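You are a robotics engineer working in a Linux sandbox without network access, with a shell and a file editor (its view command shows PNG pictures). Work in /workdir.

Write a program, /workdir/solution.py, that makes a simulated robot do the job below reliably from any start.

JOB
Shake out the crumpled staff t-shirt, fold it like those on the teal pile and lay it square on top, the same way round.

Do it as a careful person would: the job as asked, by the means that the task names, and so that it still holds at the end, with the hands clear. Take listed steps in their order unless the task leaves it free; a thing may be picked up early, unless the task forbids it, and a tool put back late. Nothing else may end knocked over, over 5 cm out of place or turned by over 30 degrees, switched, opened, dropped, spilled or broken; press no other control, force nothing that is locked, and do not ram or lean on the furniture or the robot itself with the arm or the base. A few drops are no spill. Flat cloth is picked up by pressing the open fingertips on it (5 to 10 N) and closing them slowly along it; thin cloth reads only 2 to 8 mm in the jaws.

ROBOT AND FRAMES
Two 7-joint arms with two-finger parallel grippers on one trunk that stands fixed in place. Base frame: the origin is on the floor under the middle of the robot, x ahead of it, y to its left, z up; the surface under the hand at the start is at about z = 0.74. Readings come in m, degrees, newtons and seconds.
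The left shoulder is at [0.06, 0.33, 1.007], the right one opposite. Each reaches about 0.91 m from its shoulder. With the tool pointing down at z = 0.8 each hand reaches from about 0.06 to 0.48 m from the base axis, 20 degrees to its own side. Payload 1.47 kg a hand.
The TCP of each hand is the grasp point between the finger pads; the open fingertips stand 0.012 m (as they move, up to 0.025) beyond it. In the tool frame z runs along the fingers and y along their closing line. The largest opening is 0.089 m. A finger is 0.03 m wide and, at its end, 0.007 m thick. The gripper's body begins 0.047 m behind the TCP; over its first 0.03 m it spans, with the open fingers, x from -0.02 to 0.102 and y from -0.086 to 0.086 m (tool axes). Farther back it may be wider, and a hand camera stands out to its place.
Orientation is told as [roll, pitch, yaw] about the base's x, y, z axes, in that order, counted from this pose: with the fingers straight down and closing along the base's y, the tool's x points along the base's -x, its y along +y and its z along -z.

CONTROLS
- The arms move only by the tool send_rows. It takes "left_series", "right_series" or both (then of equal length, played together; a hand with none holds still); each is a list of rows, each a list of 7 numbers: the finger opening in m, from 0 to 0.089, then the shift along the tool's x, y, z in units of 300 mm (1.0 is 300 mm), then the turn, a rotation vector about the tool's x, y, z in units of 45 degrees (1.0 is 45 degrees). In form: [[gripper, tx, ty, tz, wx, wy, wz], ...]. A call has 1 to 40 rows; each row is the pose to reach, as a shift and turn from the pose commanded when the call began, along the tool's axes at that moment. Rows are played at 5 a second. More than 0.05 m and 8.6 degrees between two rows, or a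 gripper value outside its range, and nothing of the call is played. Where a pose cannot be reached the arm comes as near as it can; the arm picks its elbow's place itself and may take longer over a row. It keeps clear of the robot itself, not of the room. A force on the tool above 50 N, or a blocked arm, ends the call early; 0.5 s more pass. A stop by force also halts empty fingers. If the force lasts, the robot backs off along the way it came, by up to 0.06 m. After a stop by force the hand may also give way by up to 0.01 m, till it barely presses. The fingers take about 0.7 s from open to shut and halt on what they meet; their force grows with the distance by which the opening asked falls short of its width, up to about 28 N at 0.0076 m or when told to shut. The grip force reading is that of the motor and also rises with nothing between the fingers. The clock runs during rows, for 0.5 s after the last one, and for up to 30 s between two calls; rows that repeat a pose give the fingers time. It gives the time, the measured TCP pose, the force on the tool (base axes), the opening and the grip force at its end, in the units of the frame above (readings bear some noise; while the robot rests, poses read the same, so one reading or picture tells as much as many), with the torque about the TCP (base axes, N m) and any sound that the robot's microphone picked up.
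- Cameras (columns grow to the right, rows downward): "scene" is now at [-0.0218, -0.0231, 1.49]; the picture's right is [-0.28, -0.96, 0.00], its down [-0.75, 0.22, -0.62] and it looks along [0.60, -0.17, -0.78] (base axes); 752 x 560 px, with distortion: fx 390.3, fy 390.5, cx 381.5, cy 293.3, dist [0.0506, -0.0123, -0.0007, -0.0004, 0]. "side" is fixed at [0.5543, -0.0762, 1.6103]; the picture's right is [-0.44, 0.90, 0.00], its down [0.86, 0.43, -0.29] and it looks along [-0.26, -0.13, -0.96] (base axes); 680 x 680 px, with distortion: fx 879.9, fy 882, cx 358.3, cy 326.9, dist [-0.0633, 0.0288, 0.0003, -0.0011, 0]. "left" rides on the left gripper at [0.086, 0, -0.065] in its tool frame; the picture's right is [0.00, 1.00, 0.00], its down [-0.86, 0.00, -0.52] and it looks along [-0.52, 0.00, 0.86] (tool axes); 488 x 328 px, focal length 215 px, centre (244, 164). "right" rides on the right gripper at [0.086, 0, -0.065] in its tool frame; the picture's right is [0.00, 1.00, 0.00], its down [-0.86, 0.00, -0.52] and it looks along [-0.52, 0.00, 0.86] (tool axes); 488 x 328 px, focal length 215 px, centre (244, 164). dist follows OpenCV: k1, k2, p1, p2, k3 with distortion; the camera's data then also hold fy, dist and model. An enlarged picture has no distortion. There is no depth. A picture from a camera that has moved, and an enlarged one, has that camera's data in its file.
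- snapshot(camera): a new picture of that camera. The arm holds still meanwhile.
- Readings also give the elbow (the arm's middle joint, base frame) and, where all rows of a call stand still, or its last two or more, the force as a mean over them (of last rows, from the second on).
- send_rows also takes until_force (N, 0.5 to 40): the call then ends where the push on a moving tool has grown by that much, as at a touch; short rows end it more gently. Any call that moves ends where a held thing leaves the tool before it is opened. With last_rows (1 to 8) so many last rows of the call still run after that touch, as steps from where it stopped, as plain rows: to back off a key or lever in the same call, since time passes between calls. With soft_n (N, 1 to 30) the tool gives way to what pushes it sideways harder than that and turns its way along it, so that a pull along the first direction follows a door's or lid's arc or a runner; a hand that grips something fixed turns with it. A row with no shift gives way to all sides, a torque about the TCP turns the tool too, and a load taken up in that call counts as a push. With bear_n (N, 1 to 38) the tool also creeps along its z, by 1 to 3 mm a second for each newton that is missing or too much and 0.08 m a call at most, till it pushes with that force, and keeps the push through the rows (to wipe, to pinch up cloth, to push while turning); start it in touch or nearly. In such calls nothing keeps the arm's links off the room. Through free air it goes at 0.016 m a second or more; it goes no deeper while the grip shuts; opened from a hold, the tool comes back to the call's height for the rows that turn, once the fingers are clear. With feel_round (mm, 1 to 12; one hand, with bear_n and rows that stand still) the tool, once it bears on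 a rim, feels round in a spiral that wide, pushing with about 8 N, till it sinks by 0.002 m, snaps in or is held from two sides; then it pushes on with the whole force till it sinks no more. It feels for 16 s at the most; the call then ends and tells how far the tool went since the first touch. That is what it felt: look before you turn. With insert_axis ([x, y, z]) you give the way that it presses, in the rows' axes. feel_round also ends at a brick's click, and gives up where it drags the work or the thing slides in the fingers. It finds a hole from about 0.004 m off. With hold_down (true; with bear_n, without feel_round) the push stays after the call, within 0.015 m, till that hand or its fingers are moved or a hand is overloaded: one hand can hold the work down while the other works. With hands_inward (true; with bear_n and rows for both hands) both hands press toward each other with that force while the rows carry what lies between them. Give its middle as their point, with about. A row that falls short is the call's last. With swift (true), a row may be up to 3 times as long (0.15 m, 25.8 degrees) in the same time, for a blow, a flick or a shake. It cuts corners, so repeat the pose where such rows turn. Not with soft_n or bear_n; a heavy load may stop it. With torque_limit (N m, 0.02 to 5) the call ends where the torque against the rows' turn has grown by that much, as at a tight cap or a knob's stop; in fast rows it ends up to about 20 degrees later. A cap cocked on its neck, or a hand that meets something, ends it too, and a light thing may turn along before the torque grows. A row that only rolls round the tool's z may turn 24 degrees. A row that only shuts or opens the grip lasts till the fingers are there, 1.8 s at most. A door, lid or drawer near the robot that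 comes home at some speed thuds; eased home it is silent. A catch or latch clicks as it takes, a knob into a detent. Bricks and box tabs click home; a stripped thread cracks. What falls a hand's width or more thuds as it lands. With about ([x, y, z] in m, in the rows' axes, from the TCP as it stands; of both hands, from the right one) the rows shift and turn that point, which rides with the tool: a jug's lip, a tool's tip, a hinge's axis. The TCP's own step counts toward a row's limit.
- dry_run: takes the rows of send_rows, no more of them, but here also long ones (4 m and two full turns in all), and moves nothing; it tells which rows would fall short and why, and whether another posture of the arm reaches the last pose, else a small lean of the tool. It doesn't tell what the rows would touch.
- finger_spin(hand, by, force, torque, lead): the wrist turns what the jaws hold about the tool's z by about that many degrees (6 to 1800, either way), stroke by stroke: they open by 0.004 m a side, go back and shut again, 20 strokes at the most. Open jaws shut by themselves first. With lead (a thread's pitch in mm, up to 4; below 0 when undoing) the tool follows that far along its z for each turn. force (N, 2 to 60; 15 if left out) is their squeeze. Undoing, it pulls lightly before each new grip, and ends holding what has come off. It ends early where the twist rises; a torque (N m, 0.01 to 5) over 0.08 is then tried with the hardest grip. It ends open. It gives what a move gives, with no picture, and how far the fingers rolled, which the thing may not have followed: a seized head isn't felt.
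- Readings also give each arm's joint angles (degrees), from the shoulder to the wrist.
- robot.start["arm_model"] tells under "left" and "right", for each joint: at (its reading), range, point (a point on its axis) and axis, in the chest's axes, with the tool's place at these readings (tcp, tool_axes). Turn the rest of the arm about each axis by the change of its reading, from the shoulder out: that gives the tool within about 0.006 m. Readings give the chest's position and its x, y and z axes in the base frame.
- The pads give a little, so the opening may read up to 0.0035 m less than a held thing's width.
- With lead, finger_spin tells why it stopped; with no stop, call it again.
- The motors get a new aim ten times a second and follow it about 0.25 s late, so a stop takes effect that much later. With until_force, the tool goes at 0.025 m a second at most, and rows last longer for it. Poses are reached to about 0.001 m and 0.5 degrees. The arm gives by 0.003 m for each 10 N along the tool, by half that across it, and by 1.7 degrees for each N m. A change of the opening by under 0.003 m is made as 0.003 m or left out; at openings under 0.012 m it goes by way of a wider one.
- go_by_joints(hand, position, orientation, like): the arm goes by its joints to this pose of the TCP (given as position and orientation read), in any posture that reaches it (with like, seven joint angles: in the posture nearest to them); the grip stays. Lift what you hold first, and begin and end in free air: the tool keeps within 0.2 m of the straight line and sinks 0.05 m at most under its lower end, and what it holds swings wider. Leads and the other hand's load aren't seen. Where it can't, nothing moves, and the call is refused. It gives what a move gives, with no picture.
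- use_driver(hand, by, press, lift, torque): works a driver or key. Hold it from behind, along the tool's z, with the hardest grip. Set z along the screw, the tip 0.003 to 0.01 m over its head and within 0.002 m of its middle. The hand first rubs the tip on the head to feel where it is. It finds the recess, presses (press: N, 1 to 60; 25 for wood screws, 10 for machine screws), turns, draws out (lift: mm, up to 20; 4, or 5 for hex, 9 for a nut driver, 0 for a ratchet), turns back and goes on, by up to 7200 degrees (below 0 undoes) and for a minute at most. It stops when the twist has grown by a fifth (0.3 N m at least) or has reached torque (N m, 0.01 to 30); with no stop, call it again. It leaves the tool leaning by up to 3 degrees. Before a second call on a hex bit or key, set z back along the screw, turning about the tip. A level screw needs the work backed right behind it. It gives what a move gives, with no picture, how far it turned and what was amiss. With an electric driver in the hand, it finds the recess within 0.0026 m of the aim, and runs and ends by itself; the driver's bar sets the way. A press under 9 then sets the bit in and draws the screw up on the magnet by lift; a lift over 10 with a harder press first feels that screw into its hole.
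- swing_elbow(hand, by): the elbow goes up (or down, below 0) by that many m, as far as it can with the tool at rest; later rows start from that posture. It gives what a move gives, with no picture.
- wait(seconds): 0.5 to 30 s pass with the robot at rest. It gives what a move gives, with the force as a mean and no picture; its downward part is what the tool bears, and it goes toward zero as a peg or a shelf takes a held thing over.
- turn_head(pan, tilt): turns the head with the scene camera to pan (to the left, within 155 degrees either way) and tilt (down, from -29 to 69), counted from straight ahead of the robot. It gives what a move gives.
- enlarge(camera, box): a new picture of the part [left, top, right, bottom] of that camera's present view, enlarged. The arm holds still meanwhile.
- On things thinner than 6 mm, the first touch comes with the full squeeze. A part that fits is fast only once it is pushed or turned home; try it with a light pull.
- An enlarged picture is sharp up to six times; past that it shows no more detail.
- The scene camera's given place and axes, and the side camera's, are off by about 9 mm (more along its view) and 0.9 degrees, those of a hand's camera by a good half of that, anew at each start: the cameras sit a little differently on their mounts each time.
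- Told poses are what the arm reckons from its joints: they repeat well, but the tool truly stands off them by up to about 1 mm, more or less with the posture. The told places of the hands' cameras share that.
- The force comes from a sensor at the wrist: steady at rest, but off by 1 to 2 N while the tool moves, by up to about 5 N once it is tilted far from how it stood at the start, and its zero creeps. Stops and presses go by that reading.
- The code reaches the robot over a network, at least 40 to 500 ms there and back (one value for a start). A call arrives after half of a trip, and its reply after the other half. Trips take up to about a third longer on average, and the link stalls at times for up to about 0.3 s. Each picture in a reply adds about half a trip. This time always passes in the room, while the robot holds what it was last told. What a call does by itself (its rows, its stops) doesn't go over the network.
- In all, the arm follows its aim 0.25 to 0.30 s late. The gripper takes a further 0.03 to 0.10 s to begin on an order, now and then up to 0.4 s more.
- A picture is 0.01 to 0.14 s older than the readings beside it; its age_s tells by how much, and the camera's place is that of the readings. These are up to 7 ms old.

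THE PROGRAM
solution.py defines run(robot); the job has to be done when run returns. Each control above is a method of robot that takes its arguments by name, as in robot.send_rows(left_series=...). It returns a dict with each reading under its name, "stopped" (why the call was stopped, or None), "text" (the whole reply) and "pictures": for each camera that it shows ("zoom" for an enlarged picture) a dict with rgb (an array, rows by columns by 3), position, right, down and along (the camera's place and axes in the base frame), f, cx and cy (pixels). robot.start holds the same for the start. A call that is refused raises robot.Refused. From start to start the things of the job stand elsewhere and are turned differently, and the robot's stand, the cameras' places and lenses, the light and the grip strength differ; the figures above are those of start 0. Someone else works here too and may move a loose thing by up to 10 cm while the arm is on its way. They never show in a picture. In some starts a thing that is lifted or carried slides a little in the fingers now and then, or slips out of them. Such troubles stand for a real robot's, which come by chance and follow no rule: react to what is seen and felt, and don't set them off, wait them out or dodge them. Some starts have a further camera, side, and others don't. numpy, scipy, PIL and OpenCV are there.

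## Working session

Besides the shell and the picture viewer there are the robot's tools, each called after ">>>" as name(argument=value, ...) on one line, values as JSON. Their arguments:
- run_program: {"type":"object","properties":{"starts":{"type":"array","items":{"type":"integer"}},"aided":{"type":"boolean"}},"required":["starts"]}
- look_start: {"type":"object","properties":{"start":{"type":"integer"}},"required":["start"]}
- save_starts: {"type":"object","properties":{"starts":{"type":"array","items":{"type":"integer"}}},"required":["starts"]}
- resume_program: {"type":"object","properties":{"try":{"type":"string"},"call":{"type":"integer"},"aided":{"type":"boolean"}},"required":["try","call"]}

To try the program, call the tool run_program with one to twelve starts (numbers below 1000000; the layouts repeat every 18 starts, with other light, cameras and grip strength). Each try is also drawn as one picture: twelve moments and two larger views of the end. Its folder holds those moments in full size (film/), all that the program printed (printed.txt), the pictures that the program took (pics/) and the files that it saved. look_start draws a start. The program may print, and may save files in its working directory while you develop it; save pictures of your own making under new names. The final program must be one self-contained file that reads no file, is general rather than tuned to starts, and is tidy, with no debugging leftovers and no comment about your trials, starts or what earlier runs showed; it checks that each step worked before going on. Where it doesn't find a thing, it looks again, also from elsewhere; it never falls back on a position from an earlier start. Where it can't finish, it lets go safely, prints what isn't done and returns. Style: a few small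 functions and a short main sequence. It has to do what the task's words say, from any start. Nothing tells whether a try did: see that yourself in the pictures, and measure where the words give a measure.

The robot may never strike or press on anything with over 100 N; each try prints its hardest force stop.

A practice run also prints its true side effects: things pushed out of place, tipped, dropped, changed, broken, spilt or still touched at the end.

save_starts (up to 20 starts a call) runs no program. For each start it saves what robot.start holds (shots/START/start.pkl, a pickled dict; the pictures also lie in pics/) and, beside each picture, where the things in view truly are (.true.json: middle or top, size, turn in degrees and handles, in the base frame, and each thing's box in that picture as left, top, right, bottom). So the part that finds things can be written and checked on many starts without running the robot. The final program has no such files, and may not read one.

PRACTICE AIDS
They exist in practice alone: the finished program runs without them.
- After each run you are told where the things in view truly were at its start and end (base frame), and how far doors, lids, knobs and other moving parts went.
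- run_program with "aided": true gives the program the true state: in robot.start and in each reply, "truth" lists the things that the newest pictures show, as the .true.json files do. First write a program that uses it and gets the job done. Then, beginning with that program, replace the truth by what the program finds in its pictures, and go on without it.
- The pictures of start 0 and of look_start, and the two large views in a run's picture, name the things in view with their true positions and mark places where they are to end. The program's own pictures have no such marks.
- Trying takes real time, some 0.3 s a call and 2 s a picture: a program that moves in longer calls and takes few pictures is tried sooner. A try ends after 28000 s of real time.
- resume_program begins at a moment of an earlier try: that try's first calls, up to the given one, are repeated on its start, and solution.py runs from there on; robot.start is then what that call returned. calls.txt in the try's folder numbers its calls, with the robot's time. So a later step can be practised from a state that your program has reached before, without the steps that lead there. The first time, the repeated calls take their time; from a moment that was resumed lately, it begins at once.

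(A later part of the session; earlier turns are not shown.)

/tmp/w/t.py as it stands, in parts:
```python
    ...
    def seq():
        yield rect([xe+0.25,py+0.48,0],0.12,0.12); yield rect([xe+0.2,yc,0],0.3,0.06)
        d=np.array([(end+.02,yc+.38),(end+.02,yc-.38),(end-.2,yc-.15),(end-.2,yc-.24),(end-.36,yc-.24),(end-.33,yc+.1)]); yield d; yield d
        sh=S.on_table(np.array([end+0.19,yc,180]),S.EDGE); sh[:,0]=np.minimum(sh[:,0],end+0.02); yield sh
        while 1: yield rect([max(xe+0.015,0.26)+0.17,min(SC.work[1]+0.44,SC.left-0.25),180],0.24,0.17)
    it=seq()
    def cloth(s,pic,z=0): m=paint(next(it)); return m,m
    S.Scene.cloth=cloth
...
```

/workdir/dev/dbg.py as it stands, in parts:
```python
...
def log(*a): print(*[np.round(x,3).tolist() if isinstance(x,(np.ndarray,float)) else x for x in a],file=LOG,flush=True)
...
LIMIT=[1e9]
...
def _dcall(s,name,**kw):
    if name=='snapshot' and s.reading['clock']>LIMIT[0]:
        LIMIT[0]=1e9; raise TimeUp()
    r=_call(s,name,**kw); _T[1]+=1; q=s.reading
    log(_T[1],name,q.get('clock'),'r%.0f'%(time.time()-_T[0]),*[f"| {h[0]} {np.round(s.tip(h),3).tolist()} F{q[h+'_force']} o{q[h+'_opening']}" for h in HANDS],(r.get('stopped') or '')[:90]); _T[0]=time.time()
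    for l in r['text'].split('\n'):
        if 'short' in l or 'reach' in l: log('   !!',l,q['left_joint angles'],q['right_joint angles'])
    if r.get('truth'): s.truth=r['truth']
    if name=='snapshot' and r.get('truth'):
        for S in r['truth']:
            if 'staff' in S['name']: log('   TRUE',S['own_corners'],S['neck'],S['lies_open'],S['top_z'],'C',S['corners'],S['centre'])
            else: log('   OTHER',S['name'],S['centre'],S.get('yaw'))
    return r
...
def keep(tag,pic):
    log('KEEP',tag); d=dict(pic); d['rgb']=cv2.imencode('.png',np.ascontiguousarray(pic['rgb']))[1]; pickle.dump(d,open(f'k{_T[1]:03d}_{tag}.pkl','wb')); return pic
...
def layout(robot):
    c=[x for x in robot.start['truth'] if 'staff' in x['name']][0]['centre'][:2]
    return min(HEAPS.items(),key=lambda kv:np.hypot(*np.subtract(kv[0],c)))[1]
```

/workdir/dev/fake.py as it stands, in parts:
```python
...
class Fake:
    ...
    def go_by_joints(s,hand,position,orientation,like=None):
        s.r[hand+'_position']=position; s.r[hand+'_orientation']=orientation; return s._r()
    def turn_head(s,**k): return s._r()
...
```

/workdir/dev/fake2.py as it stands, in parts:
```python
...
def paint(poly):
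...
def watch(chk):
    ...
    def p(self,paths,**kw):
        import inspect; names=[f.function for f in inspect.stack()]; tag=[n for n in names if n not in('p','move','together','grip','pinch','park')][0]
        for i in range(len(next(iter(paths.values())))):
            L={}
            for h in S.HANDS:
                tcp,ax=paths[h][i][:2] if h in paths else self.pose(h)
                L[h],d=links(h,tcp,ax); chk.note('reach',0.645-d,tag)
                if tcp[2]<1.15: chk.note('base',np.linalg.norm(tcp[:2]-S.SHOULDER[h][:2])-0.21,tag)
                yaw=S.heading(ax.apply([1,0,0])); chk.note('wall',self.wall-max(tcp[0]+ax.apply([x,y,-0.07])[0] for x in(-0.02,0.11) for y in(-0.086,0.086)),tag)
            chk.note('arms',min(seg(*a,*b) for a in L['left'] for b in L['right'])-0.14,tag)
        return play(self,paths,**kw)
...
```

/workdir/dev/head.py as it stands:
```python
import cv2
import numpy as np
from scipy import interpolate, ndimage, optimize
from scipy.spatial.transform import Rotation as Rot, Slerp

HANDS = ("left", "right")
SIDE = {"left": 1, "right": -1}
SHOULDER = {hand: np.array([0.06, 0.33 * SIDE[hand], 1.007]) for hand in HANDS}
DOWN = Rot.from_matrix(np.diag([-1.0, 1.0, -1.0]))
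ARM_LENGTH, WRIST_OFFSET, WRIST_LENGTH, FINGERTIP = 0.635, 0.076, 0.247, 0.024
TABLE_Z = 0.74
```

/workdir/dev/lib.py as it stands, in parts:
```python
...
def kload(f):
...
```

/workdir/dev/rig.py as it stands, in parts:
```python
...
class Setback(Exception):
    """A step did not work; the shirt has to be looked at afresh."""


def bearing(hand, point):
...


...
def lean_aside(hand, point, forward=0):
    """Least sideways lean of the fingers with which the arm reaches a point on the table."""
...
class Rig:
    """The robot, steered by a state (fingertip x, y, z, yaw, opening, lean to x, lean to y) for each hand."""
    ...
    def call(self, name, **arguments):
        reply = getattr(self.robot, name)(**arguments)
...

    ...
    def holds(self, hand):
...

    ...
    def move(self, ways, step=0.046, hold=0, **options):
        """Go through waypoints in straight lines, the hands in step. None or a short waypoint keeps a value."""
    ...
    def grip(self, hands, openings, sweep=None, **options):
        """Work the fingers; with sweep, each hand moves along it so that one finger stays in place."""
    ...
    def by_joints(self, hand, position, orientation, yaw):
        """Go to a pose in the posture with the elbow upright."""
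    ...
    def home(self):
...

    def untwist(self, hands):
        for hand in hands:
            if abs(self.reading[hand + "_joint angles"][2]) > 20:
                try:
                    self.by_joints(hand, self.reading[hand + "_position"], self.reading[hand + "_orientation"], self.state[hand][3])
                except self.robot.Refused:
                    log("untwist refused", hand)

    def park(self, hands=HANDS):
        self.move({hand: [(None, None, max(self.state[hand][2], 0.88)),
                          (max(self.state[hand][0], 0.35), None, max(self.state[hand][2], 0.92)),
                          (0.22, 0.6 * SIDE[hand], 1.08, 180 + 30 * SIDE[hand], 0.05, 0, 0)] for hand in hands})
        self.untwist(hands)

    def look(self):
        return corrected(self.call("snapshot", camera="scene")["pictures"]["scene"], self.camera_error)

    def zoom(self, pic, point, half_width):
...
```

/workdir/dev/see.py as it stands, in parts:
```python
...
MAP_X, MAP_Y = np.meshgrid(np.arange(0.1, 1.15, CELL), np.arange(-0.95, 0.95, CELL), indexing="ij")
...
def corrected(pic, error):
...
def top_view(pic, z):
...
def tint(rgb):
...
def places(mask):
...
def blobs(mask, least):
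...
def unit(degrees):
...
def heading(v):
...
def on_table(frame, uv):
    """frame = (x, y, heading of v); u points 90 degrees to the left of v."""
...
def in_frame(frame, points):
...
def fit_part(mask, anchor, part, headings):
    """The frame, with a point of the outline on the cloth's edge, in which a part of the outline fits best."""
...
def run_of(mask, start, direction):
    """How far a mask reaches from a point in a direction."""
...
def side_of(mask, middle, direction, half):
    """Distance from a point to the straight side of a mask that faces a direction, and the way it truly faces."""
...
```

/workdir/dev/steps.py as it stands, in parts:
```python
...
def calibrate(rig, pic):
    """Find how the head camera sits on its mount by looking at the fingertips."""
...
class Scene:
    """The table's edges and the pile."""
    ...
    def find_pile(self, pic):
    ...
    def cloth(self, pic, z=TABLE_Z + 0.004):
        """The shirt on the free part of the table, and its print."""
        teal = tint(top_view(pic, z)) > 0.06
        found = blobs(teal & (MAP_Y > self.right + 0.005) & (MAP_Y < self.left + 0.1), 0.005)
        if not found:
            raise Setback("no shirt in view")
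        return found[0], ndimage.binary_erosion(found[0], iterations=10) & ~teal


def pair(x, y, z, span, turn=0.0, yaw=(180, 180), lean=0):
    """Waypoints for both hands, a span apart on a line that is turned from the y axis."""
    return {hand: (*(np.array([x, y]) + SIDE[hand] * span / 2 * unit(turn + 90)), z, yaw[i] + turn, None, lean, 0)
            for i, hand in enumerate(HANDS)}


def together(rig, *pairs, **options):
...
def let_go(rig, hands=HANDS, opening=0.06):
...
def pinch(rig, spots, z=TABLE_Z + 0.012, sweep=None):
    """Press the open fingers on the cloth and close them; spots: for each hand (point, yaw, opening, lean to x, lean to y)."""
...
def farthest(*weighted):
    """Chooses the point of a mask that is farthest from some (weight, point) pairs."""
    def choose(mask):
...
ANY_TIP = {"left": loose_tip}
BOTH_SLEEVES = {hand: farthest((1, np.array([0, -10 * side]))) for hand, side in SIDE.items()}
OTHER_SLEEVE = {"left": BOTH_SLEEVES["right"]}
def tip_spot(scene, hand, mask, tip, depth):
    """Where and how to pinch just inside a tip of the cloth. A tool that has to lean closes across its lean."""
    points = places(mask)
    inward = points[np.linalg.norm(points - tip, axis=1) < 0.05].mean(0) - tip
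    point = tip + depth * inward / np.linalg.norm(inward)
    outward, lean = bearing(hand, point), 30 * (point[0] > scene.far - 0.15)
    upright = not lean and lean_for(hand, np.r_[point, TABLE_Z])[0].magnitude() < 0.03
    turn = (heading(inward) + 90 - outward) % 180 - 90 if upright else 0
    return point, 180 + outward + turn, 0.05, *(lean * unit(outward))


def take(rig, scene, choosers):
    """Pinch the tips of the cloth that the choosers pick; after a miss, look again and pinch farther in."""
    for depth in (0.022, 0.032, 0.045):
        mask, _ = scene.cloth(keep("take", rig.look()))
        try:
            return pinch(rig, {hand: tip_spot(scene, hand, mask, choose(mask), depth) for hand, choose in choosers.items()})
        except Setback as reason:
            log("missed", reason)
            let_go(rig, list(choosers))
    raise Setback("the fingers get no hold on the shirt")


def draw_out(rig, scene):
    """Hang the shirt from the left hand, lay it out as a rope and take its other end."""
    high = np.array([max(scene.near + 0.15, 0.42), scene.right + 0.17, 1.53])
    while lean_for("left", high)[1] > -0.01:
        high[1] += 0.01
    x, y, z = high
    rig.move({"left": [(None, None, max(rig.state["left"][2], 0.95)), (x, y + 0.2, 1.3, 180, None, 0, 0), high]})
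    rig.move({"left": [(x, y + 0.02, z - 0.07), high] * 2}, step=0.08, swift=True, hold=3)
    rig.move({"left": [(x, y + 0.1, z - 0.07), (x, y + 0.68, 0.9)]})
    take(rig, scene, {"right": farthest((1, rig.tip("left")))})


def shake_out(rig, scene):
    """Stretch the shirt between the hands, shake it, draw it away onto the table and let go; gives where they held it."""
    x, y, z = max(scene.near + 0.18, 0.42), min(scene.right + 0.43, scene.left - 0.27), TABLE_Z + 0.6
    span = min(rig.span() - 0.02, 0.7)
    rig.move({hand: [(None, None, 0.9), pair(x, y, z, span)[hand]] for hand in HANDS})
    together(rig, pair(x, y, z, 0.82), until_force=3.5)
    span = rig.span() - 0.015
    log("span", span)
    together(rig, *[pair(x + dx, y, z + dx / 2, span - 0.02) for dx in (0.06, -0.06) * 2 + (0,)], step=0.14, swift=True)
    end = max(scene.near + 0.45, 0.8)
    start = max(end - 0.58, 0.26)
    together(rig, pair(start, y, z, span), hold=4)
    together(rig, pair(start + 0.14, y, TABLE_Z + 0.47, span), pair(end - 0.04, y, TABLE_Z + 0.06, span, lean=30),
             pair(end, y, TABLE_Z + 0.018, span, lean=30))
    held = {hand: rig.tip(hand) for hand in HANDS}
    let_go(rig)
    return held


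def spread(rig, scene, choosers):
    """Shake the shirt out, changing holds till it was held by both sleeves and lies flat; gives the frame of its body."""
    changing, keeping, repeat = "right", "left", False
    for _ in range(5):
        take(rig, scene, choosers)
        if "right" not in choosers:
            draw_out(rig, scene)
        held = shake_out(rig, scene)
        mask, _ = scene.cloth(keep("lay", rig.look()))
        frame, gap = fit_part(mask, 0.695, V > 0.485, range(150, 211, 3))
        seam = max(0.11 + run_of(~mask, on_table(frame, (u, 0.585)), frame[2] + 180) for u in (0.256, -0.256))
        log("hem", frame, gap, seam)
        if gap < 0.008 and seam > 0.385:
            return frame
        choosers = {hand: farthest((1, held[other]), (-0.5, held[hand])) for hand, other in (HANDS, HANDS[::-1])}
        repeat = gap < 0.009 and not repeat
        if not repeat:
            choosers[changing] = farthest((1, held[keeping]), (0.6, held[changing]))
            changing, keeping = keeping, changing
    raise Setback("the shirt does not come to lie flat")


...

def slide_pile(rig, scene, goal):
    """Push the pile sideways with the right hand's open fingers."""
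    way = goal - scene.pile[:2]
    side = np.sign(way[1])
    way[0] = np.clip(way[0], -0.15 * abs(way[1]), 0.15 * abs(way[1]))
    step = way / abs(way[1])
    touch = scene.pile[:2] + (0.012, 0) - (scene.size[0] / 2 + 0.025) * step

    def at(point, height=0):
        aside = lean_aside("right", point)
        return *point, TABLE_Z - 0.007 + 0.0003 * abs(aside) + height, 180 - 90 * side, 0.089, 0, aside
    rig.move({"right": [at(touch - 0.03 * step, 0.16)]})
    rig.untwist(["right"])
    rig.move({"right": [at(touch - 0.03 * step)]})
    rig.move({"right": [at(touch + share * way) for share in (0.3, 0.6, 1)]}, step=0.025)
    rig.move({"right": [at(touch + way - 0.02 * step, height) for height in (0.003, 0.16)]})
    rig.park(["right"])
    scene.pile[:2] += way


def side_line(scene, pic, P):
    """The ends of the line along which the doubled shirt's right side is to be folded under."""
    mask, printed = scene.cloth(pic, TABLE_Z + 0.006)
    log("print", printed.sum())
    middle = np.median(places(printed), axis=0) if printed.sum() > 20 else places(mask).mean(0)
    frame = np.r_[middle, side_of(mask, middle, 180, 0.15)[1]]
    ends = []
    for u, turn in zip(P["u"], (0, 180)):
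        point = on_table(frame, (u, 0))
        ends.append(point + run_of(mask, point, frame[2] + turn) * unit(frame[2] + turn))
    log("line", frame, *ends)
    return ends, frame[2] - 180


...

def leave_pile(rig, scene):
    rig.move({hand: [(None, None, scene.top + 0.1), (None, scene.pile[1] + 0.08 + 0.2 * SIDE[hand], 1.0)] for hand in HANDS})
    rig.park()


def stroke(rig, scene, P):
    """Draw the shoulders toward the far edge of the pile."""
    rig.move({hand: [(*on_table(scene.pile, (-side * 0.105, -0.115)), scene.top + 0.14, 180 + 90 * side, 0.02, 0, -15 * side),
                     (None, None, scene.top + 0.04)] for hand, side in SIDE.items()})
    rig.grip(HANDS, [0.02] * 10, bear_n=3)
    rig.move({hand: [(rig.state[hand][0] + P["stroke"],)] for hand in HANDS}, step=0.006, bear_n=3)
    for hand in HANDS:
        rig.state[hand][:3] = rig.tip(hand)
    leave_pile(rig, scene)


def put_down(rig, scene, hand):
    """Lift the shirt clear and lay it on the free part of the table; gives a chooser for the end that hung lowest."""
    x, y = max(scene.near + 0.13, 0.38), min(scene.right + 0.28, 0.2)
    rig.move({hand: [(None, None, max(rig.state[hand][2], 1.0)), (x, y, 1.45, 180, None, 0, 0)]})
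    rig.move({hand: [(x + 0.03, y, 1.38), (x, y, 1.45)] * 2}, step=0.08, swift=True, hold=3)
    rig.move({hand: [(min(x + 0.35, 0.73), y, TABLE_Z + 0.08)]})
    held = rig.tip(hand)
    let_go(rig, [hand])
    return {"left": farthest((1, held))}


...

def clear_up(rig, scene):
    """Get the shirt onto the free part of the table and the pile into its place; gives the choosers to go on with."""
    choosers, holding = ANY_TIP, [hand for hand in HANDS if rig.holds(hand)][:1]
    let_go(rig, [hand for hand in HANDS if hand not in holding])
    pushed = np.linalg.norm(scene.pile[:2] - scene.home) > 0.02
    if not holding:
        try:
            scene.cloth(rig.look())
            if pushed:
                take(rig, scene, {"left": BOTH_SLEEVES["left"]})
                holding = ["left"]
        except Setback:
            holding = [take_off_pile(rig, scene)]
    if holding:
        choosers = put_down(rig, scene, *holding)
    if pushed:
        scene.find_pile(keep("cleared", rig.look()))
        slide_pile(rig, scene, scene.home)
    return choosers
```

View /workdir/dev/m.png

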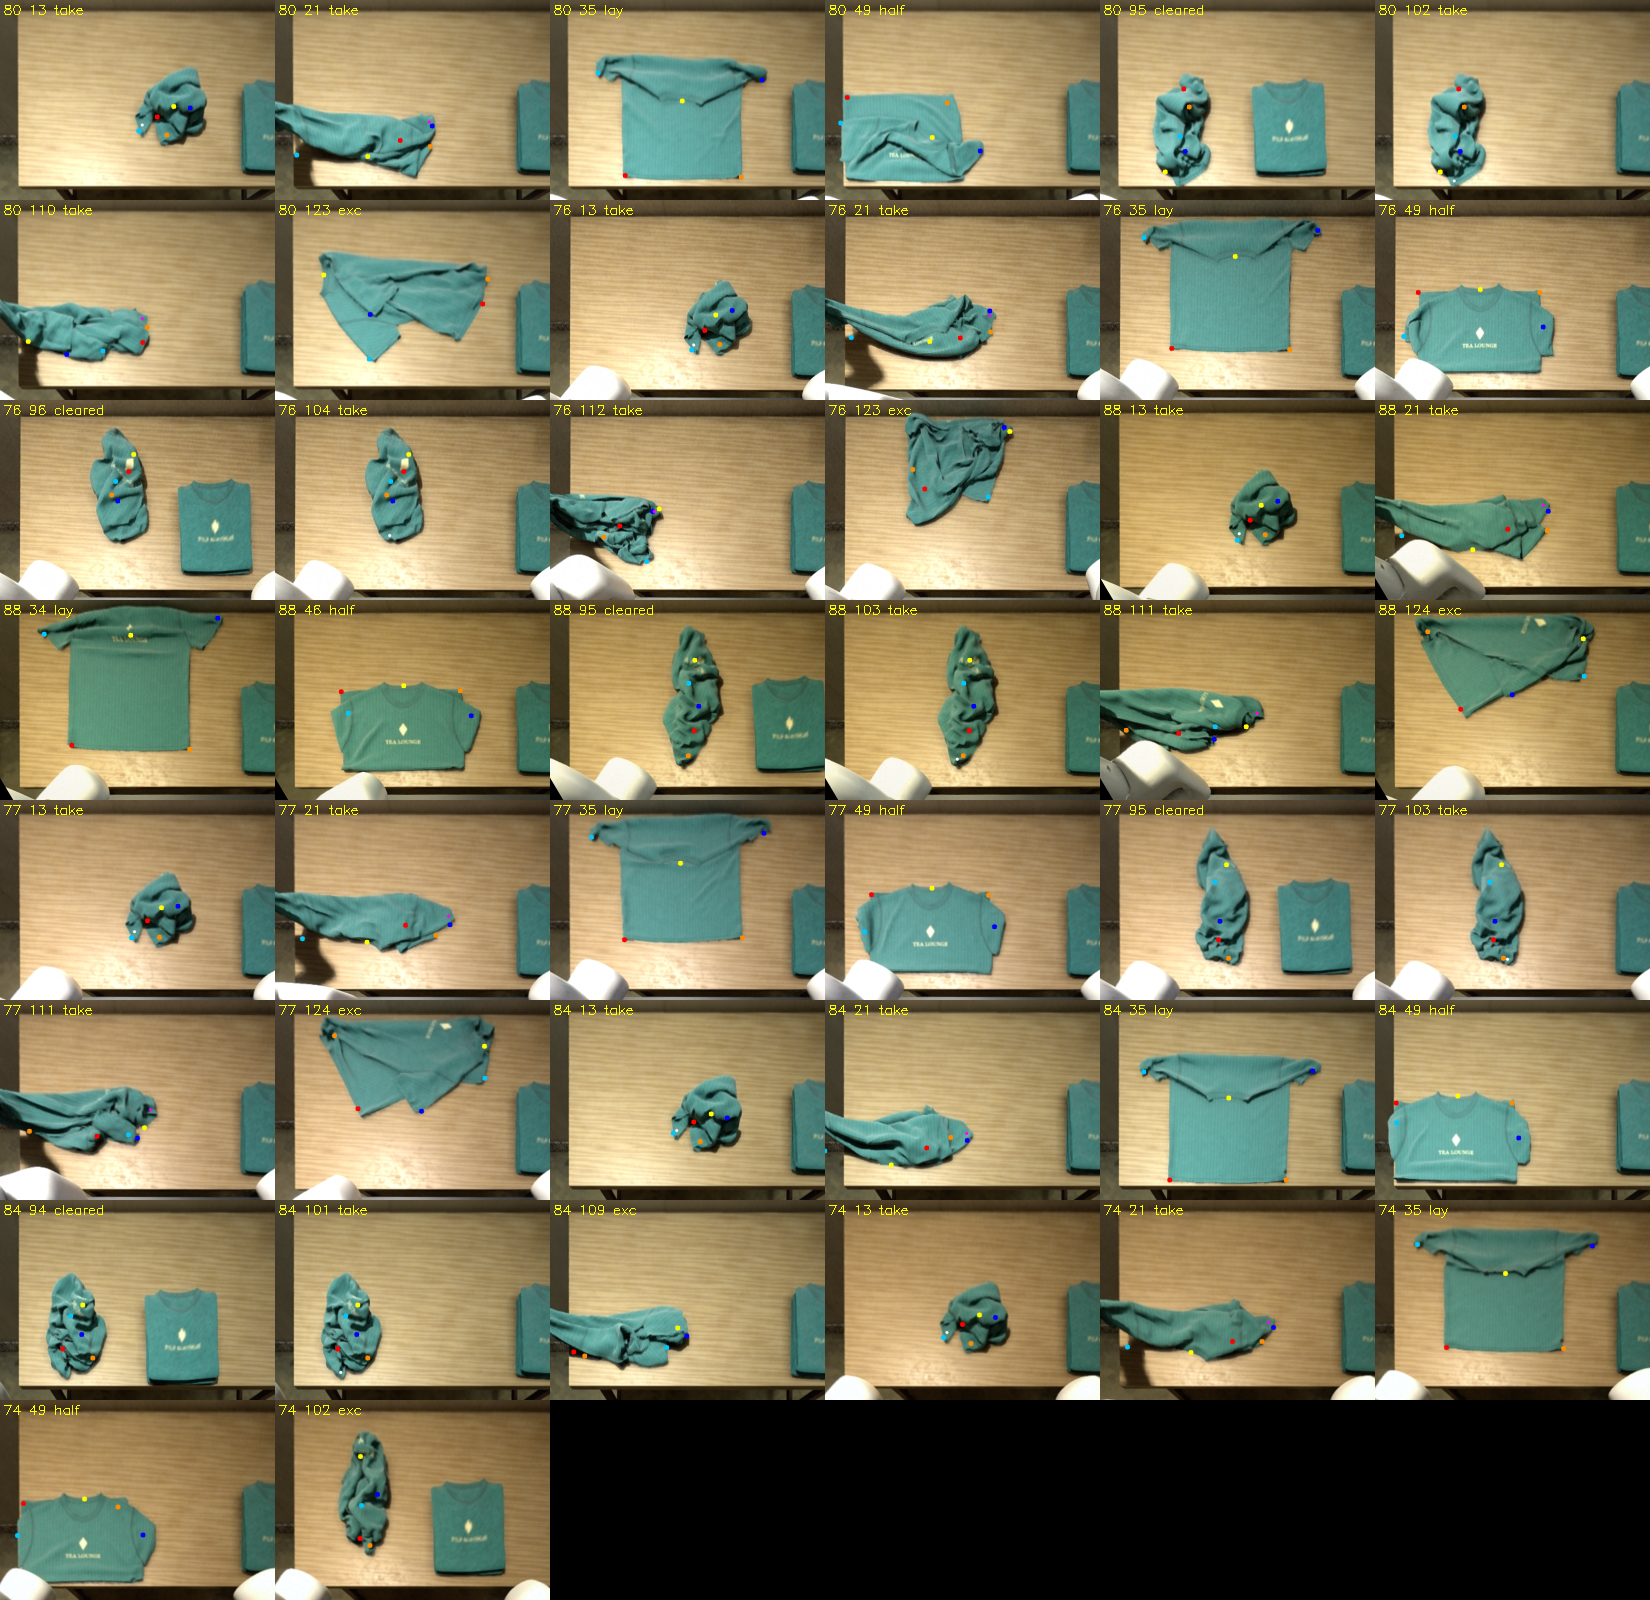

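```bash
cd /workdir
cat > dev/hchk.py <<'EOF'
exec(open('/workdir/dev/lib.py').read())
for run in sys.argv[1].split(','):
  for d in sorted(glob.glob(f'/workdir/runs/{run}_start*')):
    s=d.split('start')[1]
    for f in sorted(glob.glob(d+'/k???_half.pkl')):
        pic=kload(f); L=open(d+'/log.txt').read(); py=eval(re.findall(r'^scene (\[.*?\])',L,re.M)[0])
        view=top_view(pic,0.746); teal=tint(view)>0.06; m=blobs(teal&(MAP_Y>py[1]+0.15)&(MAP_Y<py[1]+1.12),0.005)[0]
        pr=ndimage.binary_erosion(m,iterations=10)&~teal
        if pr.sum()<20: print(run,s,'no print',pr.sum()); continue
        mid=np.median(places(pr),0); near,head=side_of(m,mid,180,0.15); fr=np.r_[mid,head]
        q=in_frame(fr,places(pr)); w=np.linalg.eigh(np.cov(q.T))[1][:,1]
        far=[run_of(m,on_table(fr,(u,0)),head+180) for u in (-0.076,0,0.076,0.125)]
        sides=[run_of(m,on_table(fr,(0,near-0.03)),head+t) for t in (-90,90)]
        g=np.log(cv2.GaussianBlur(view[...,1],(0,0),1)+10); G=np.hypot(*np.gradient(g)); Q=in_frame(fr,np.stack([MAP_X,MAP_Y],-1))
        ins=ndimage.binary_erosion(m,iterations=6)&~ndimage.binary_dilation(pr,iterations=5)&(abs(Q[...,0])<0.17)
        print(run,s,'print',pr.sum(),'ang %.1f'%np.degrees(np.arctan(w[1]/w[0])),'head %.1f near %.3f'%(head,near),'far',np.round(far,3),'sides',np.round(sides,3),'crease',[int((G[ins]>t).sum()) for t in (0.05,0.08,0.12)])
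EOF
python3 dev/hchk.py 011,012,013,014; grep -h -A1 "KEEP down" runs/014_start{83,88,81,84,73}/log.txt | cut -c1-170; grep -c "untwist refused" runs/01[234]*/log.txt | grep -v ":0"
```

```text
011 37 print 260 ang 33.5 head 179.6 near 0.172 far [0.186 0.172 0.194 0.166] sides [0.216 0.246] crease [124, 6, 0]
011 38 print 251 ang 48.8 head 180.7 near 0.172 far [0.186 0.174 0.192 0.168] sides [0.225 0.242] crease [136, 5, 0]
011 40 print 372 ang -13.3 head 179.3 near 0.162 far [0.192 0.18  0.196 0.172] sides [0.217 0.245] crease [18, 0, 0]
011 41 no print 0
011 42 print 342 ang -6.5 head 180.0 near 0.160 far [0.198 0.179 0.199 0.175] sides [0.198 0.248] crease [171, 20, 5]
011 44 print 270 ang 44.3 head 180.0 near 0.168 far [0.191 0.173 0.193 0.169] sides [0.245 0.246] crease [129, 23, 0]
011 45 print 377 ang 0.3 head 178.9 near 0.158 far [0.194 0.182 0.198 0.178] sides [0.245 0.242] crease [8, 0, 0]
011 47 print 242 ang 30.9 head 179.6 near 0.170 far [0.185 0.17  0.192 0.166] sides [0.242 0.242] crease [202, 12, 0]
011 48 print 244 ang -49.2 head 179.3 near 0.175 far [0.182 0.17  0.191 0.164] sides [0.244 0.246] crease [210, 68, 0]
011 52 print 456 ang -1.7 head 180.0 near 0.153 far [0.207 0.191 0.207 0.182] sides [0.198 0.242] crease [53, 36, 20]
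012 3 print 230 ang 30.5 head 180.7 near 0.162 far [0.186 0.176 0.188 0.172] sides [0.215 0.242] crease [189, 8, 0]
012 38 print 261 ang 10.2 head 180.0 near 0.166 far [0.183 0.173 0.185 0.175] sides [0.232 0.242] crease [135, 6, 0]
012 40 print 357 ang 2.0 head 177.1 near 0.170 far [0.186 0.178 0.196 0.176] sides [0.22  0.252] crease [64, 2, 0]
012 42 print 347 ang -18.9 head 181.8 near 0.151 far [0.196 0.182 0.193 0.17 ] sides [0.217 0.242] crease [107, 0, 0]
012 44 print 282 ang -27.8 head 181.3 near 0.164 far [0.181 0.174 0.18  0.173] sides [0.254 0.236] crease [199, 28, 0]
012 47 print 245 ang 35.1 head 180.7 near 0.155 far [0.194 0.182 0.192 0.18 ] sides [0.244 0.24 ] crease [129, 5, 0]
012 48 print 257 ang -29.7 head 179.9 near 0.155 far [0.188 0.182 0.194 0.178] sides [0.247 0.246] crease [139, 1, 0]
012 5 print 369 ang -4.4 head 180.4 near 0.160 far [0.188 0.18  0.192 0.176] sides [0.224 0.24 ] crease [21, 0, 0]
012 52 print 461 ang 5.7 head 180.7 near 0.140 far [0.2   0.192 0.21  0.185] sides [0.205 0.24 ] crease [3, 0, 0]
013 55 print 182 ang 47.3 head 178.6 near 0.157 far [0.19  0.18  0.198 0.175] sides [0.234 0.246] crease [408, 91, 1]
013 56 print 312 ang -6.9 head 180.7 near 0.162 far [0.186 0.178 0.196 0.178] sides [0.22  0.246] crease [109, 9, 0]
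013 57 print 394 ang -10.3 head 178.6 near 0.161 far [0.202 0.183 0.2   0.178] sides [0.238 0.242] crease [42, 9, 2]
013 58 print 367 ang 0.1 head 180.0 near 0.145 far [0.195 0.183 0.205 0.181] sides [0.184 0.242] crease [24, 0, 0]
013 59 print 282 ang -0.7 head 179.3 near 0.162 far [0.188 0.176 0.196 0.175] sides [0.196 0.251] crease [194, 5, 0]
013 62 print 250 ang -17.4 head 180.0 near 0.153 far [0.197 0.179 0.198 0.177] sides [0.242 0.242] crease [154, 23, 0]
013 63 print 353 ang -5.7 head 180.0 near 0.162 far [0.185 0.173 0.197 0.175] sides [0.231 0.25 ] crease [228, 15, 0]
013 65 print 328 ang 13.9 head 180.4 near 0.164 far [0.182 0.174 0.19  0.173] sides [0.206 0.24 ] crease [35, 0, 0]
013 66 print 244 ang 39.5 head 180.0 near 0.169 far [0.183 0.167 0.187 0.163] sides [0.241 0.244] crease [190, 18, 0]
013 67 print 349 ang -13.3 head 180.0 near 0.158 far [0.185 0.177 0.199 0.181] sides [0.237 0.244] crease [303, 18, 0]
013 70 print 319 ang 13.5 head 179.3 near 0.149 far [0.2   0.186 0.2   0.185] sides [0.211 0.245] crease [497, 188, 83]
014 73 print 224 ang 40.6 head 181.8 near 0.159 far [0.186 0.174 0.187 0.166] sides [0.189 0.24 ] crease [313, 42, 0]
014 74 print 310 ang 10.1 head 180.1 near 0.147 far [0.204 0.186 0.202 0.185] sides [0.194 0.239] crease [93, 3, 0]
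014 75 print 317 ang 32.9 head 180.7 near 0.155 far [0.186 0.176 0.194 0.175] sides [0.222 0.24 ] crease [140, 21, 0]
014 76 print 270 ang -32.2 head 180.1 near 0.153 far [0.194 0.182 0.199 0.171] sides [0.192 0.241] crease [128, 17, 0]
014 77 print 251 ang 48.2 head 180.0 near 0.162 far [0.183 0.175 0.195 0.173] sides [0.2   0.246] crease [210, 9, 0]
014 80 no print 0
014 81 print 317 ang 5.9 head 179.3 near 0.158 far [0.182 0.176 0.19  0.175] sides [0.244 0.239] crease [119, 9, 0]
014 83 print 265 ang 11.7 head 180.7 near 0.168 far [0.19  0.172 0.196 0.173] sides [0.169 0.246] crease [138, 16, 0]
014 84 print 199 ang 89.8 head 179.6 near 0.166 far [0.19  0.172 0.191 0.168] sides [0.242 0.244] crease [390, 30, 0]
014 88 print 331 ang 1.9 head 181.4 near 0.158 far [0.193 0.182 0.191 0.174] sides [0.24 0.24] crease [68, 2, 0]
KEEP down
85 send_rows 263.7 r70 | l [0.279, -0.304, 0.804] F[0.1, 0.6, 0.4] o0.0043 | r [0.596, -0.273, 0.796] F[-0.3, -0.5, -0.2] o0.0564 
--
KEEP down
68 send_rows 184.2 r46 | l [0.26, -0.305, 0.804] F[0.6, 0.5, -0.3] o0.0024 | r [0.591, -0.26, 0.792] F[-0.5, -0.2, 0.5] o0.0456 
--
KEEP down
69 send_rows 193.7 r48 | l [0.344, -0.336, 0.804] F[0.0, 0.4, 0.5] o0.0035 | r [0.656, -0.302, 0.796] F[-0.4, -0.1, 0.2] o0.066 
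--
KEEP down
69 send_rows 208.6 r51 | l [0.403, -0.374, 0.805] F[0.3, 0.3, -0.1] o0.0023 | r [0.732, -0.346, 0.798] F[-0.7, -0.7, -0.3] o0.0564 
--
KEEP down
99 send_rows 269.2 r36 | l [0.277, -0.309, 0.804] F[0.2, 0.4, -0.4] o0.0031 | r [0.603, -0.268, 0.795] F[-0.8, 1.2, 0.8] o0.0465 
runs/012_start42/log.txt:1
runs/012_start52/log.txt:1
runs/013_start70/log.txt:1
runs/014_start76/log.txt:1
runs/014_start78/log.txt:5
runs/014_start84/log.txt:1
```

```bash
cd /workdir && cp dev/steps.py dev/steps14.py && python3 - <<'EOF'
s=open('dev/steps.py').read()
a=s.index('def take(rig'); b=s.index('def draw_out')
s=s[:a]+'''def grasp(rig, find_spots, **how):
    """Pinch where a fresh look says; after a miss, let go, look again and pinch farther in."""
    for deeper in (0, 0.008, 0.02):
        spots = find_spots(deeper)
        try:
            return pinch(rig, spots, **how)
        except Setback as reason:
            log("missed", reason)
            let_go(rig, list(spots))
    raise Setback("the fingers get no hold on the shirt")


def take(rig, scene, choosers):
    """Pinch the tips of the cloth that the choosers pick."""
    def find_spots(deeper):
        mask = scene.cloth(keep("take", rig.look())) & (MAP_X > scene.near) & (MAP_Y < scene.left)
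        return {hand: tip_spot(scene, hand, mask, choose(mask), 0.02 + deeper) for hand, choose in choosers.items()}
    grasp(rig, find_spots)


'''+s[b:]
s=s.replace('''        """The shirt on the free part of the table, and its print."""
        teal = tint(top_view(pic, z)) > 0.06
        found = blobs(teal & (MAP_Y > self.right + 0.005) & (MAP_Y < self.left + 0.1), 0.005)
        if not found:
            raise Setback("no shirt in view")
        return found[0], ndimage.binary_erosion(found[0], iterations=10) & ~teal
''','''        """The shirt on the free part of the table."""
        found = blobs((tint(top_view(pic, z)) > 0.06) & (MAP_Y > self.right + 0.005) & (MAP_Y < self.left + 0.1), 0.005)
        if not found:
            raise Setback("no shirt in view")
        return found[0]
''')
s=s.replace("return point, 180 + outward + turn, 0.05, *(lean * unit(outward))","return point, 180 + outward + turn, 0.05 if hand == 'left' else 0.038, *(lean * unit(outward))")
a=s.index('def spread'); b=s.index('def slide_pile')
s=s[:a]+'''def body_frame(mask):
    """Frame of a shirt that lies with its hem toward the robot, how well the outline fits, and how far the sides lie open."""
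    frame, gap = fit_part(mask, 0.695, V > 0.485, range(150, 211, 3))
    seam = max(0.11 + run_of(~mask, on_table(frame, (u, 0.585)), frame[2] + 180) for u in (0.256, -0.256))
    log("hem", frame, gap, seam)
    return frame, gap, seam


def next_hold(mask, held, two_handed):
    """Choosers for the next try, from how the shirt lies that was last held at two points."""
    line = np.r_[held["left"], heading(held["left"] - held["right"]) + 90]
    depth = in_frame(line, places(mask))[:, 1]
    tip = places(mask)[np.argmax(depth)]
    keeping, changing = sorted(HANDS, key=lambda hand: -np.linalg.norm(tip - held[hand]))
    log("next", depth.max(), np.linalg.norm(tip - held[keeping]), keeping)
    if two_handed and np.linalg.norm(held["left"] - held["right"]) > 0.69 and np.linalg.norm(tip - held[keeping]) > 0.55:
        return {keeping: farthest((1, held[changing]), (-0.5, held[keeping])), changing: farthest((1, held[keeping]), (0.6, held[changing]))}
    return {"left": farthest(*[(1, point) for point in held.values()], (-0.5, tip))} if depth.max() > 0.34 else ANY_TIP


def spread(rig, scene, choosers):
    """Shake the shirt out, changing holds till it was held by both sleeves and lies flat."""
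    repeat = False
    for _ in range(8):
        take(rig, scene, choosers)
        if "right" not in choosers:
            draw_out(rig, scene)
        held = shake_out(rig, scene)
        mask = scene.cloth(keep("lay", rig.look()))
        _, gap, seam = body_frame(mask)
        if gap < 0.008 and seam > 0.385:
            return
        repeat = gap < 0.009 and not repeat
        choosers = BOTH_SLEEVES if repeat else next_hold(mask, held, "right" not in choosers)
    raise Setback("the shirt does not come to lie flat")


def fold_in_half(rig, scene, P):
    """Lift the shirt by its side seams at half length and lay it down doubled, the collar far and on top."""
    def find_spots(deeper):
        mask = scene.cloth(rig.look())
        frame, gap, _ = body_frame(mask)
        if gap > 0.01:
            raise Setback("the shirt no longer lies flat")
        middle, ways = on_table(frame, (0, P["mid"])), {hand: frame[2] - 90 * side for hand, side in SIDE.items()}
        log("sides", [run_of(mask, middle, way) for way in ways.values()])
        return {hand: (middle + (min(run_of(mask, middle, way), 0.245) - 0.02 - deeper) * unit(way), way + 180, 0.04, 0, 0)
                for hand, way in ways.items()}
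    grasp(rig, find_spots)
    span, fold, aim = rig.span() + 0.004, max(scene.near + 0.015, 0.26), min(scene.work[1] + 0.44, scene.left - 0.25)
    start = min(fold + 0.52, 0.855, scene.far - 0.11)

    def at(x, height, slack=0):
        return pair(x, aim, TABLE_Z + height, span - slack, (270, 90))
    together(rig, {hand: (None, None, TABLE_Z + 0.1) for hand in HANDS}, at(0.62, 0.45))
    together(rig, *[at(0.62 + dx, 0.45 + dx / 2, 0.01) for dx in (0.04, -0.04, 0)], step=0.1, swift=True, hold=3)
    together(rig, at(start - 0.03, 0.41), at(start, 0.39), step=[0.035, 0.015], hold=6)
    together(rig, at(start - 0.18, 0.277), at(fold + 0.06, 0.055), at(fold + 0.012, 0.015), step=[0.095, 0.046, 0.03], swift=True)
    let_go(rig, opening=0.04)


def half_frame(scene, pic):
    """The doubled shirt and its frame, with the origin on its print."""
    mask = scene.cloth(pic, TABLE_Z + 0.006)
    printed = ndimage.binary_erosion(mask, iterations=10) & (tint(top_view(pic, TABLE_Z + 0.006)) < 0.06)
    if printed.sum() < 80:
        raise Setback("the doubled shirt does not show its front", OTHER_SLEEVE)
    middle = np.median(places(printed), axis=0)
    near, facing = side_of(mask, middle, 180, 0.15)
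    frame = np.r_[middle, facing]
    tips = np.array([near + run_of(mask, on_table(frame, (u, 0)), facing + 180) for u in (-0.076, 0.076)])
    log("print", printed.sum(), near, tips)
    if abs(tips - 0.355).max() > 0.03:
        raise Setback("the doubled shirt does not lie flat", OTHER_SLEEVE)
    return mask, frame


'''+s[b:]
s=s.replace('''def pair(x, y, z, span, turn=0.0, yaw=(180, 180), lean=0):
    """Waypoints for both hands, a span apart on a line that is turned from the y axis."""
    return {hand: (*(np.array([x, y]) + SIDE[hand] * span / 2 * unit(turn + 90)), z, yaw[i] + turn, None, lean, 0)
            for i, hand in enumerate(HANDS)}''','''def pair(x, y, z, span, yaws=(180, 180), lean=0):
    """Waypoints for both hands, a span apart across the table."""
    return {hand: (x, y + SIDE[hand] * span / 2, z, yaw, None, lean, 0) for hand, yaw in zip(HANDS, yaws)}''')
s=s.replace("held = {hand: rig.tip(hand) for hand in HANDS}","held = {hand: rig.tip(hand)[:2] for hand in HANDS}")
a=s.index('def side_line'); b=s.index('def leave_pile')
s=s[:a]+'''def take_side_line(rig, scene, P):
    """Pinch both layers at both ends of the line along which the right side is to be folded under; gives its near end."""
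    for deeper in (0, 0.004, 0.01):
        mask, frame = half_frame(scene, keep("pushed", rig.look()))
        along, width = frame[2] - 180, P["bite"] + 0.015 + deeper
        ends = [on_table(frame, (u, way * run_of(mask, on_table(frame, (u, 0)), along + 90 + 90 * way))) for u, way in zip(P["u"], (1, -1))]
        log("line", frame, *ends)
        near, far = ends[0] + (P["inset"] + deeper) * unit(along), ends[1] - (width / 2 - 0.015) * unit(along)
        log("aside", lean_aside("right", far))
        try:
            pinch(rig, {"left": (near, 180 + along, 0.04, 0, 0), "right": (far, 270 + along, width, 0, max(lean_aside("right", far), 40))},
                  TABLE_Z + 0.016, {"left": np.zeros(2), "right": -unit(along)})
            for opening in (0.05, 0.06):
                log("near grip", rig.reading["left_opening"])
                if rig.reading["left_opening"] < 0.003:
                    rig.grip(["left"], [opening])
                    pinch(rig, {"left": (near, 180 + along, opening, 0, 0)}, TABLE_Z + 0.016)
            return np.r_[ends[0], along]
        except Setback as reason:
            log("missed", reason)
            let_go(rig)
    raise Setback("the fingers get no hold on the doubled shirt")


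def fold_sides(rig, scene, line, P):
    """Hang the doubled shirt from that line and drape it on the pile so that both sides come to lie under the middle."""
    inset, reach = (in_frame(line, rig.tip(hand)[:2])[1] for hand in HANDS)
    v, span = scene.size[1] / 2 - inset + P["dv"], reach - inset + P["pull"]
    rig.move({hand: [(None, None, TABLE_Z + 0.06)] for hand in HANDS}, step=0.025)

    def at(u, height, left, right, hanging=1, pull=0):
        return {"left": (*on_table(scene.pile, (u, v)), scene.top + height, scene.pile[2], None, 0, -left),
                "right": (*on_table(scene.pile, (u + (1 - hanging) * (P["u"][1] - P["u"][0]), v - span - pull)),
                          scene.top + height - hanging * P["drop"], scene.pile[2] + 90, None, 0, right)}
    u = in_frame(scene.pile, line[:2])[0]
    together(rig, at(u - 0.08, 0.25, 15, 30), at(u, 0.52, 30, 30))
    if P["taut"]:
        hit = together(rig, at(u, 0.52, 30, 30, pull=0.04), until_force=2.5)
        taut = v - in_frame(scene.pile, rig.tip("right")[:2])[1]
        log("taut", span, taut, hit)
        span = max(span, taut - 0.016)
    together(rig, *[at(u + du, 0.52 - du / 2, 30, 30, pull=-0.005) for du in (0.04, -0.04) * 2], at(u, 0.52, 30, 30), step=0.1, swift=True, hold=3)
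    together(rig, at(0.085, 0.5, 55, 60), step=0.035, hold=3)
    keep("hang3", rig.look())
    if P["turn"]:
        together(rig, at(0.03, 0.395, 45, 48), at(P["turn"], 0.26, 20, 30), step=0.025)
        keep("turn", rig.look())
        together(rig, at(-0.1, 0.235, 22, 30, 0.8), at(P["end"] - 0.05, 0.07, 22, 33, 0.2), at(P["end"], 0.02, 20, 33, 0), step=0.025)
    else:
        together(rig, at(-0.05, 0.382, 40, 45), at(-0.178, 0.263, 25, 30), at(P["end"] - 0.05, 0.07, 22, 33, 0.2), at(P["end"], 0.02, 20, 33, 0), step=0.025)
    rig.grip(["right"], [0] * P["press"] + list(np.linspace(0, P["bite"] + 0.01, 6)), {"right": unit(scene.pile[2])}, **({"bear_n": 4} if P["press"] else {}))
    rig.grip(["left"], [0.03])
    leave_pile(rig, scene)


'''+s[b:]
a=s.index('def stroke'); b=s.index('def put_down')
s=s[:a]+s[b:]
s=s.replace('''def clear_up(rig, scene):''','''def clear_up(rig, scene, choosers):''').replace('''    choosers, holding = ANY_TIP, [hand for hand in HANDS if rig.holds(hand)][:1]
''','''    holding = [hand for hand in HANDS if rig.holds(hand)][:1]
''')
open('dev/steps.py','w').write(s)
r=open('dev/rig.py').read()
r=r.replace('''    """A step did not work; the shirt has to be looked at afresh."""
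''','''    """A step did not work; choosers may say where to take the shirt next."""

    def __init__(self, reason, choosers=None):
        super().__init__(reason)
        self.choosers = choosers
''')
a=r.index('    def untwist'); b=r.index('    def park')
r=r[:a]+'''    def untwist(self, hands):
        """Bring an arm that has wound itself up back to its usual posture, if need be from nearer its shoulder."""
        for hand in hands:
            if abs(self.reading[hand + "_joint angles"][2]) < 20:
                continue
            state, pose = self.state[hand], (self.reading[hand + "_position"], self.reading[hand + "_orientation"])
            for last in (False, True):
                try:
                    self.by_joints(hand, *pose, state[3])
                    self.state[hand] = state
                    break
                except self.robot.Refused as reason:
                    log("untwist refused", hand, reason, self.reading[hand + "_joint angles"])
                    back = (*(SHOULDER[hand][:2] + 0.34 * unit(bearing(hand, state))), 1.05, None, None, 0, 0)
                    self.move({hand: [state if last else back]})

'''+r[b:]
open('dev/rig.py','w').write(r)
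d=open('dev/dbg.py').read()
d=d.replace('''(r.get('stopped') or '')[:90]);''','''(r.get('stopped') or '')[:90],'J',[int(x) for h in HANDS for x in q[h+'_joint angles'][:3]]);''')
open('dev/dbg.py','w').write(d)
EOF
cat > dev/e11.py <<'EOF'
def run(robot):
    g=Rig(robot); k=layout(robot); L=[4,11,6,16,2,9,8,12,5,1,3,13]; i=L.index(k)
    P=dict(turn=(0,-0.225,-0.25)[i%3],taut=i%2,drop=(0.015,0.035)[i//3%2],press=(0,10)[i//6],inset=0.005,mid=0.358,bite=0.048,pull=0.004,u=(0.138,0.12),end=0.121,dv=0.009)
    log(k,P)
    def shot(tag,ztag):
        pic=keep(tag,g.look()); keep(ztag,corrected(g.zoom(pic,[*sc.pile[:2],sc.top],115),g.camera_error))
    try:
        g.home(); g.call('turn_head',pan=0,tilt=56); calibrate(g,g.look()); g.park()
        sc=Scene(g); ch=ANY_TIP; LIMIT[0]=300
        for attempt in range(4):
            try:
                spread(g,sc,ch); fold_in_half(g,sc,P); half_frame(sc,keep('half',g.look()))
                slide_pile(g,sc,sc.work); sc.find_pile(g.look())
                fold_sides(g,sc,take_side_line(g,sc,P),P); shot('done','dz')
                if g.reading['clock']>215: return
                ch=ANY_TIP
            except Setback as e:
                log('SETBACK',e); keep('exc',g.look()); ch=e.choosers or ANY_TIP
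            ch=clear_up(g,sc,ch)
    except Exception as e:
        log(traceback.format_exc()); print('EXC',repr(e)[:150]); keep('exc',g.look())
EOF
sed -i 's/if g.reading\[.clock.\]>215: return/return/' dev/e11.py
dev/mk.sh dev/head.py dev/see.py dev/rig.py dev/steps.py dev/dbg.py dev/e11.py
cd /tmp/w && python3 - <<'EOF'
t=open('t.py').read()
t=t.replace("def cloth(s,pic,z=0): m=paint(next(it)); return m,m","def cloth(s,pic,z=0): return paint(next(it))\n    def hf(sc,pic):\n        m=sc.cloth(pic); return m,np.r_[S.places(m).mean(0),180]\n    S.half_frame=hf")
t=t.replace("yield sh\n","yield sh; yield sh\n")
open('t.py','w').write(t)
EOF
sed -i "s/not in('p','move','together','grip','pinch','park')/not in('p','move','together','grip','pinch','park','grasp')/" /workdir/dev/fake2.py
sed -i "s/s.r\[hand+'_position'\]=position; s.r\[hand+'_orientation'\]=orientation; return/s.r[hand+'_position']=position; s.r[hand+'_orientation']=orientation; s.r[hand+'_joint angles']=[0]*7; return/" /workdir/dev/fake.py
python3 t.py "[4,11,6,16,2,9,8,12,5,1,3,13]"; grep -v "send_rows\|snapshot\|KEEP" log.txt | cut -c1-150 | tail -22
```

```text
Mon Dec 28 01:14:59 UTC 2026
4 162.8 {} ['aside 0.0\n']
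11 166.2 {} ['aside 0.0\n']
6 161.7 {('wall', 'take'): 0.001, ('wall', 'shake_out'): 0.001} ['aside 0.0\n']
16 163.5 {('wall', 'take'): 0.003, ('wall', 'shake_out'): 0.003} ['aside 0.0\n']
2 165.3 {} ['aside 0.0\n']
9 167.6 {} ['aside 3.0\n']
8 168.0 {('arms', 'leave_pile'): 0.009} ['aside 12.0\n']
12 169.4 {('arms', 'fold_sides'): 0.004, ('arms', 'leave_pile'): -0.006} ['aside 27.0\n']
5 166.7 {} ['aside 0.0\n']
1 165.9 {} ['aside 0.0\n']
3 167.1 {} ['aside 0.0\n']
13 169.4 {} ['aside 3.0\n']
   OTHER folded teal t-shirt [0.531, -0.482, 0.749] -91.0
   TRUE [[0.527, 0.024, 0.742], [0.466, -0.033, 0.741], [0.597, -0.092, 0.741], [0.451, 0.079, 0.741]] [0.584, -0.026, 0.748] 0.13 0.869 C [[0.686, -0
   OTHER folded teal t-shirt [0.525, -0.474, 0.769] -89.0
   OTHER folded teal t-shirt [0.531, -0.482, 0.749] -91.0
   TRUE [[0.527, 0.024, 0.742], [0.466, -0.033, 0.741], [0.597, -0.092, 0.741], [0.451, 0.079, 0.741]] [0.584, -0.026, 0.748] 0.13 0.869 C [[0.686, -0
   OTHER folded teal t-shirt [0.525, -0.474, 0.769] -89.0
   OTHER folded teal t-shirt [0.531, -0.482, 0.749] -91.0
line [0.476, 0.225, 180.0] [0.305, 0.087] [0.645, 0.105]
aside 3.0
near grip 0.004
near grip 0.004
taut 0.292 0.332 False
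   TRUE [[0.527, 0.024, 0.742], [0.466, -0.033, 0.741], [0.597, -0.092, 0.741], [0.451, 0.079, 0.741]] [0.584, -0.026, 0.748] 0.13 0.869 C [[0.686, -0
   OTHER folded teal t-shirt [0.525, -0.474, 0.769] -89.0
   OTHER folded teal t-shirt [0.531, -0.482, 0.749] -91.0
   TRUE [[0.527, 0.024, 0.742], [0.466, -0.033, 0.741], [0.597, -0.092, 0.741], [0.451, 0.079, 0.741]] [0.584, -0.026, 0.748] 0.13 0.869 C [[0.686, -0
   OTHER folded teal t-shirt [0.525, -0.474, 0.769] -89.0
   OTHER folded teal t-shirt [0.531, -0.482, 0.749] -91.0
   TRUE [[0.527, 0.024, 0.742], [0.466, -0.033, 0.741], [0.597, -0.092, 0.741], [0.451, 0.079, 0.741]] [0.584, -0.026, 0.748] 0.13 0.869 C [[0.686, -0
   OTHER folded teal t-shirt [0.525, -0.474, 0.769] -89.0
   OTHER folded teal t-shirt [0.531, -0.482, 0.749] -91.0
862 enlarge 169.4 r0 | l [0.22, 0.6, 1.08] F[0.0, 0.0, 0.0] o0.05 | r [0.22, -0.6, 1.08] F[0.0, 0.0, 0.0] o0.05  J [0, 0, 0, 0, 0, 0]
```

```bash
cd /workdir && python3 - <<'EOF'
s=open('dev/steps.py').read()
s=s.replace("* unit(way), way + 180, 0.04, 0, 0)","* unit(way), 2 * frame[2] - way, 0.04, 0, 0)")
open('dev/steps.py','w').write(s)
EOF
dev/mk.sh dev/head.py dev/see.py dev/rig.py dev/steps.py dev/dbg.py dev/e11.py; cd /tmp/w; python3 t.py "[6,12]"
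```

```text
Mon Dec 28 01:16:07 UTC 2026
6 149.2 {('wall', 'take'): 0.001, ('wall', 'shake_out'): 0.001} ['aside 0.0\n']
12 156.3 {('arms', 'fold_sides'): 0.004, ('arms', 'leave_pile'): -0.006} ['aside 27.0\n']
```

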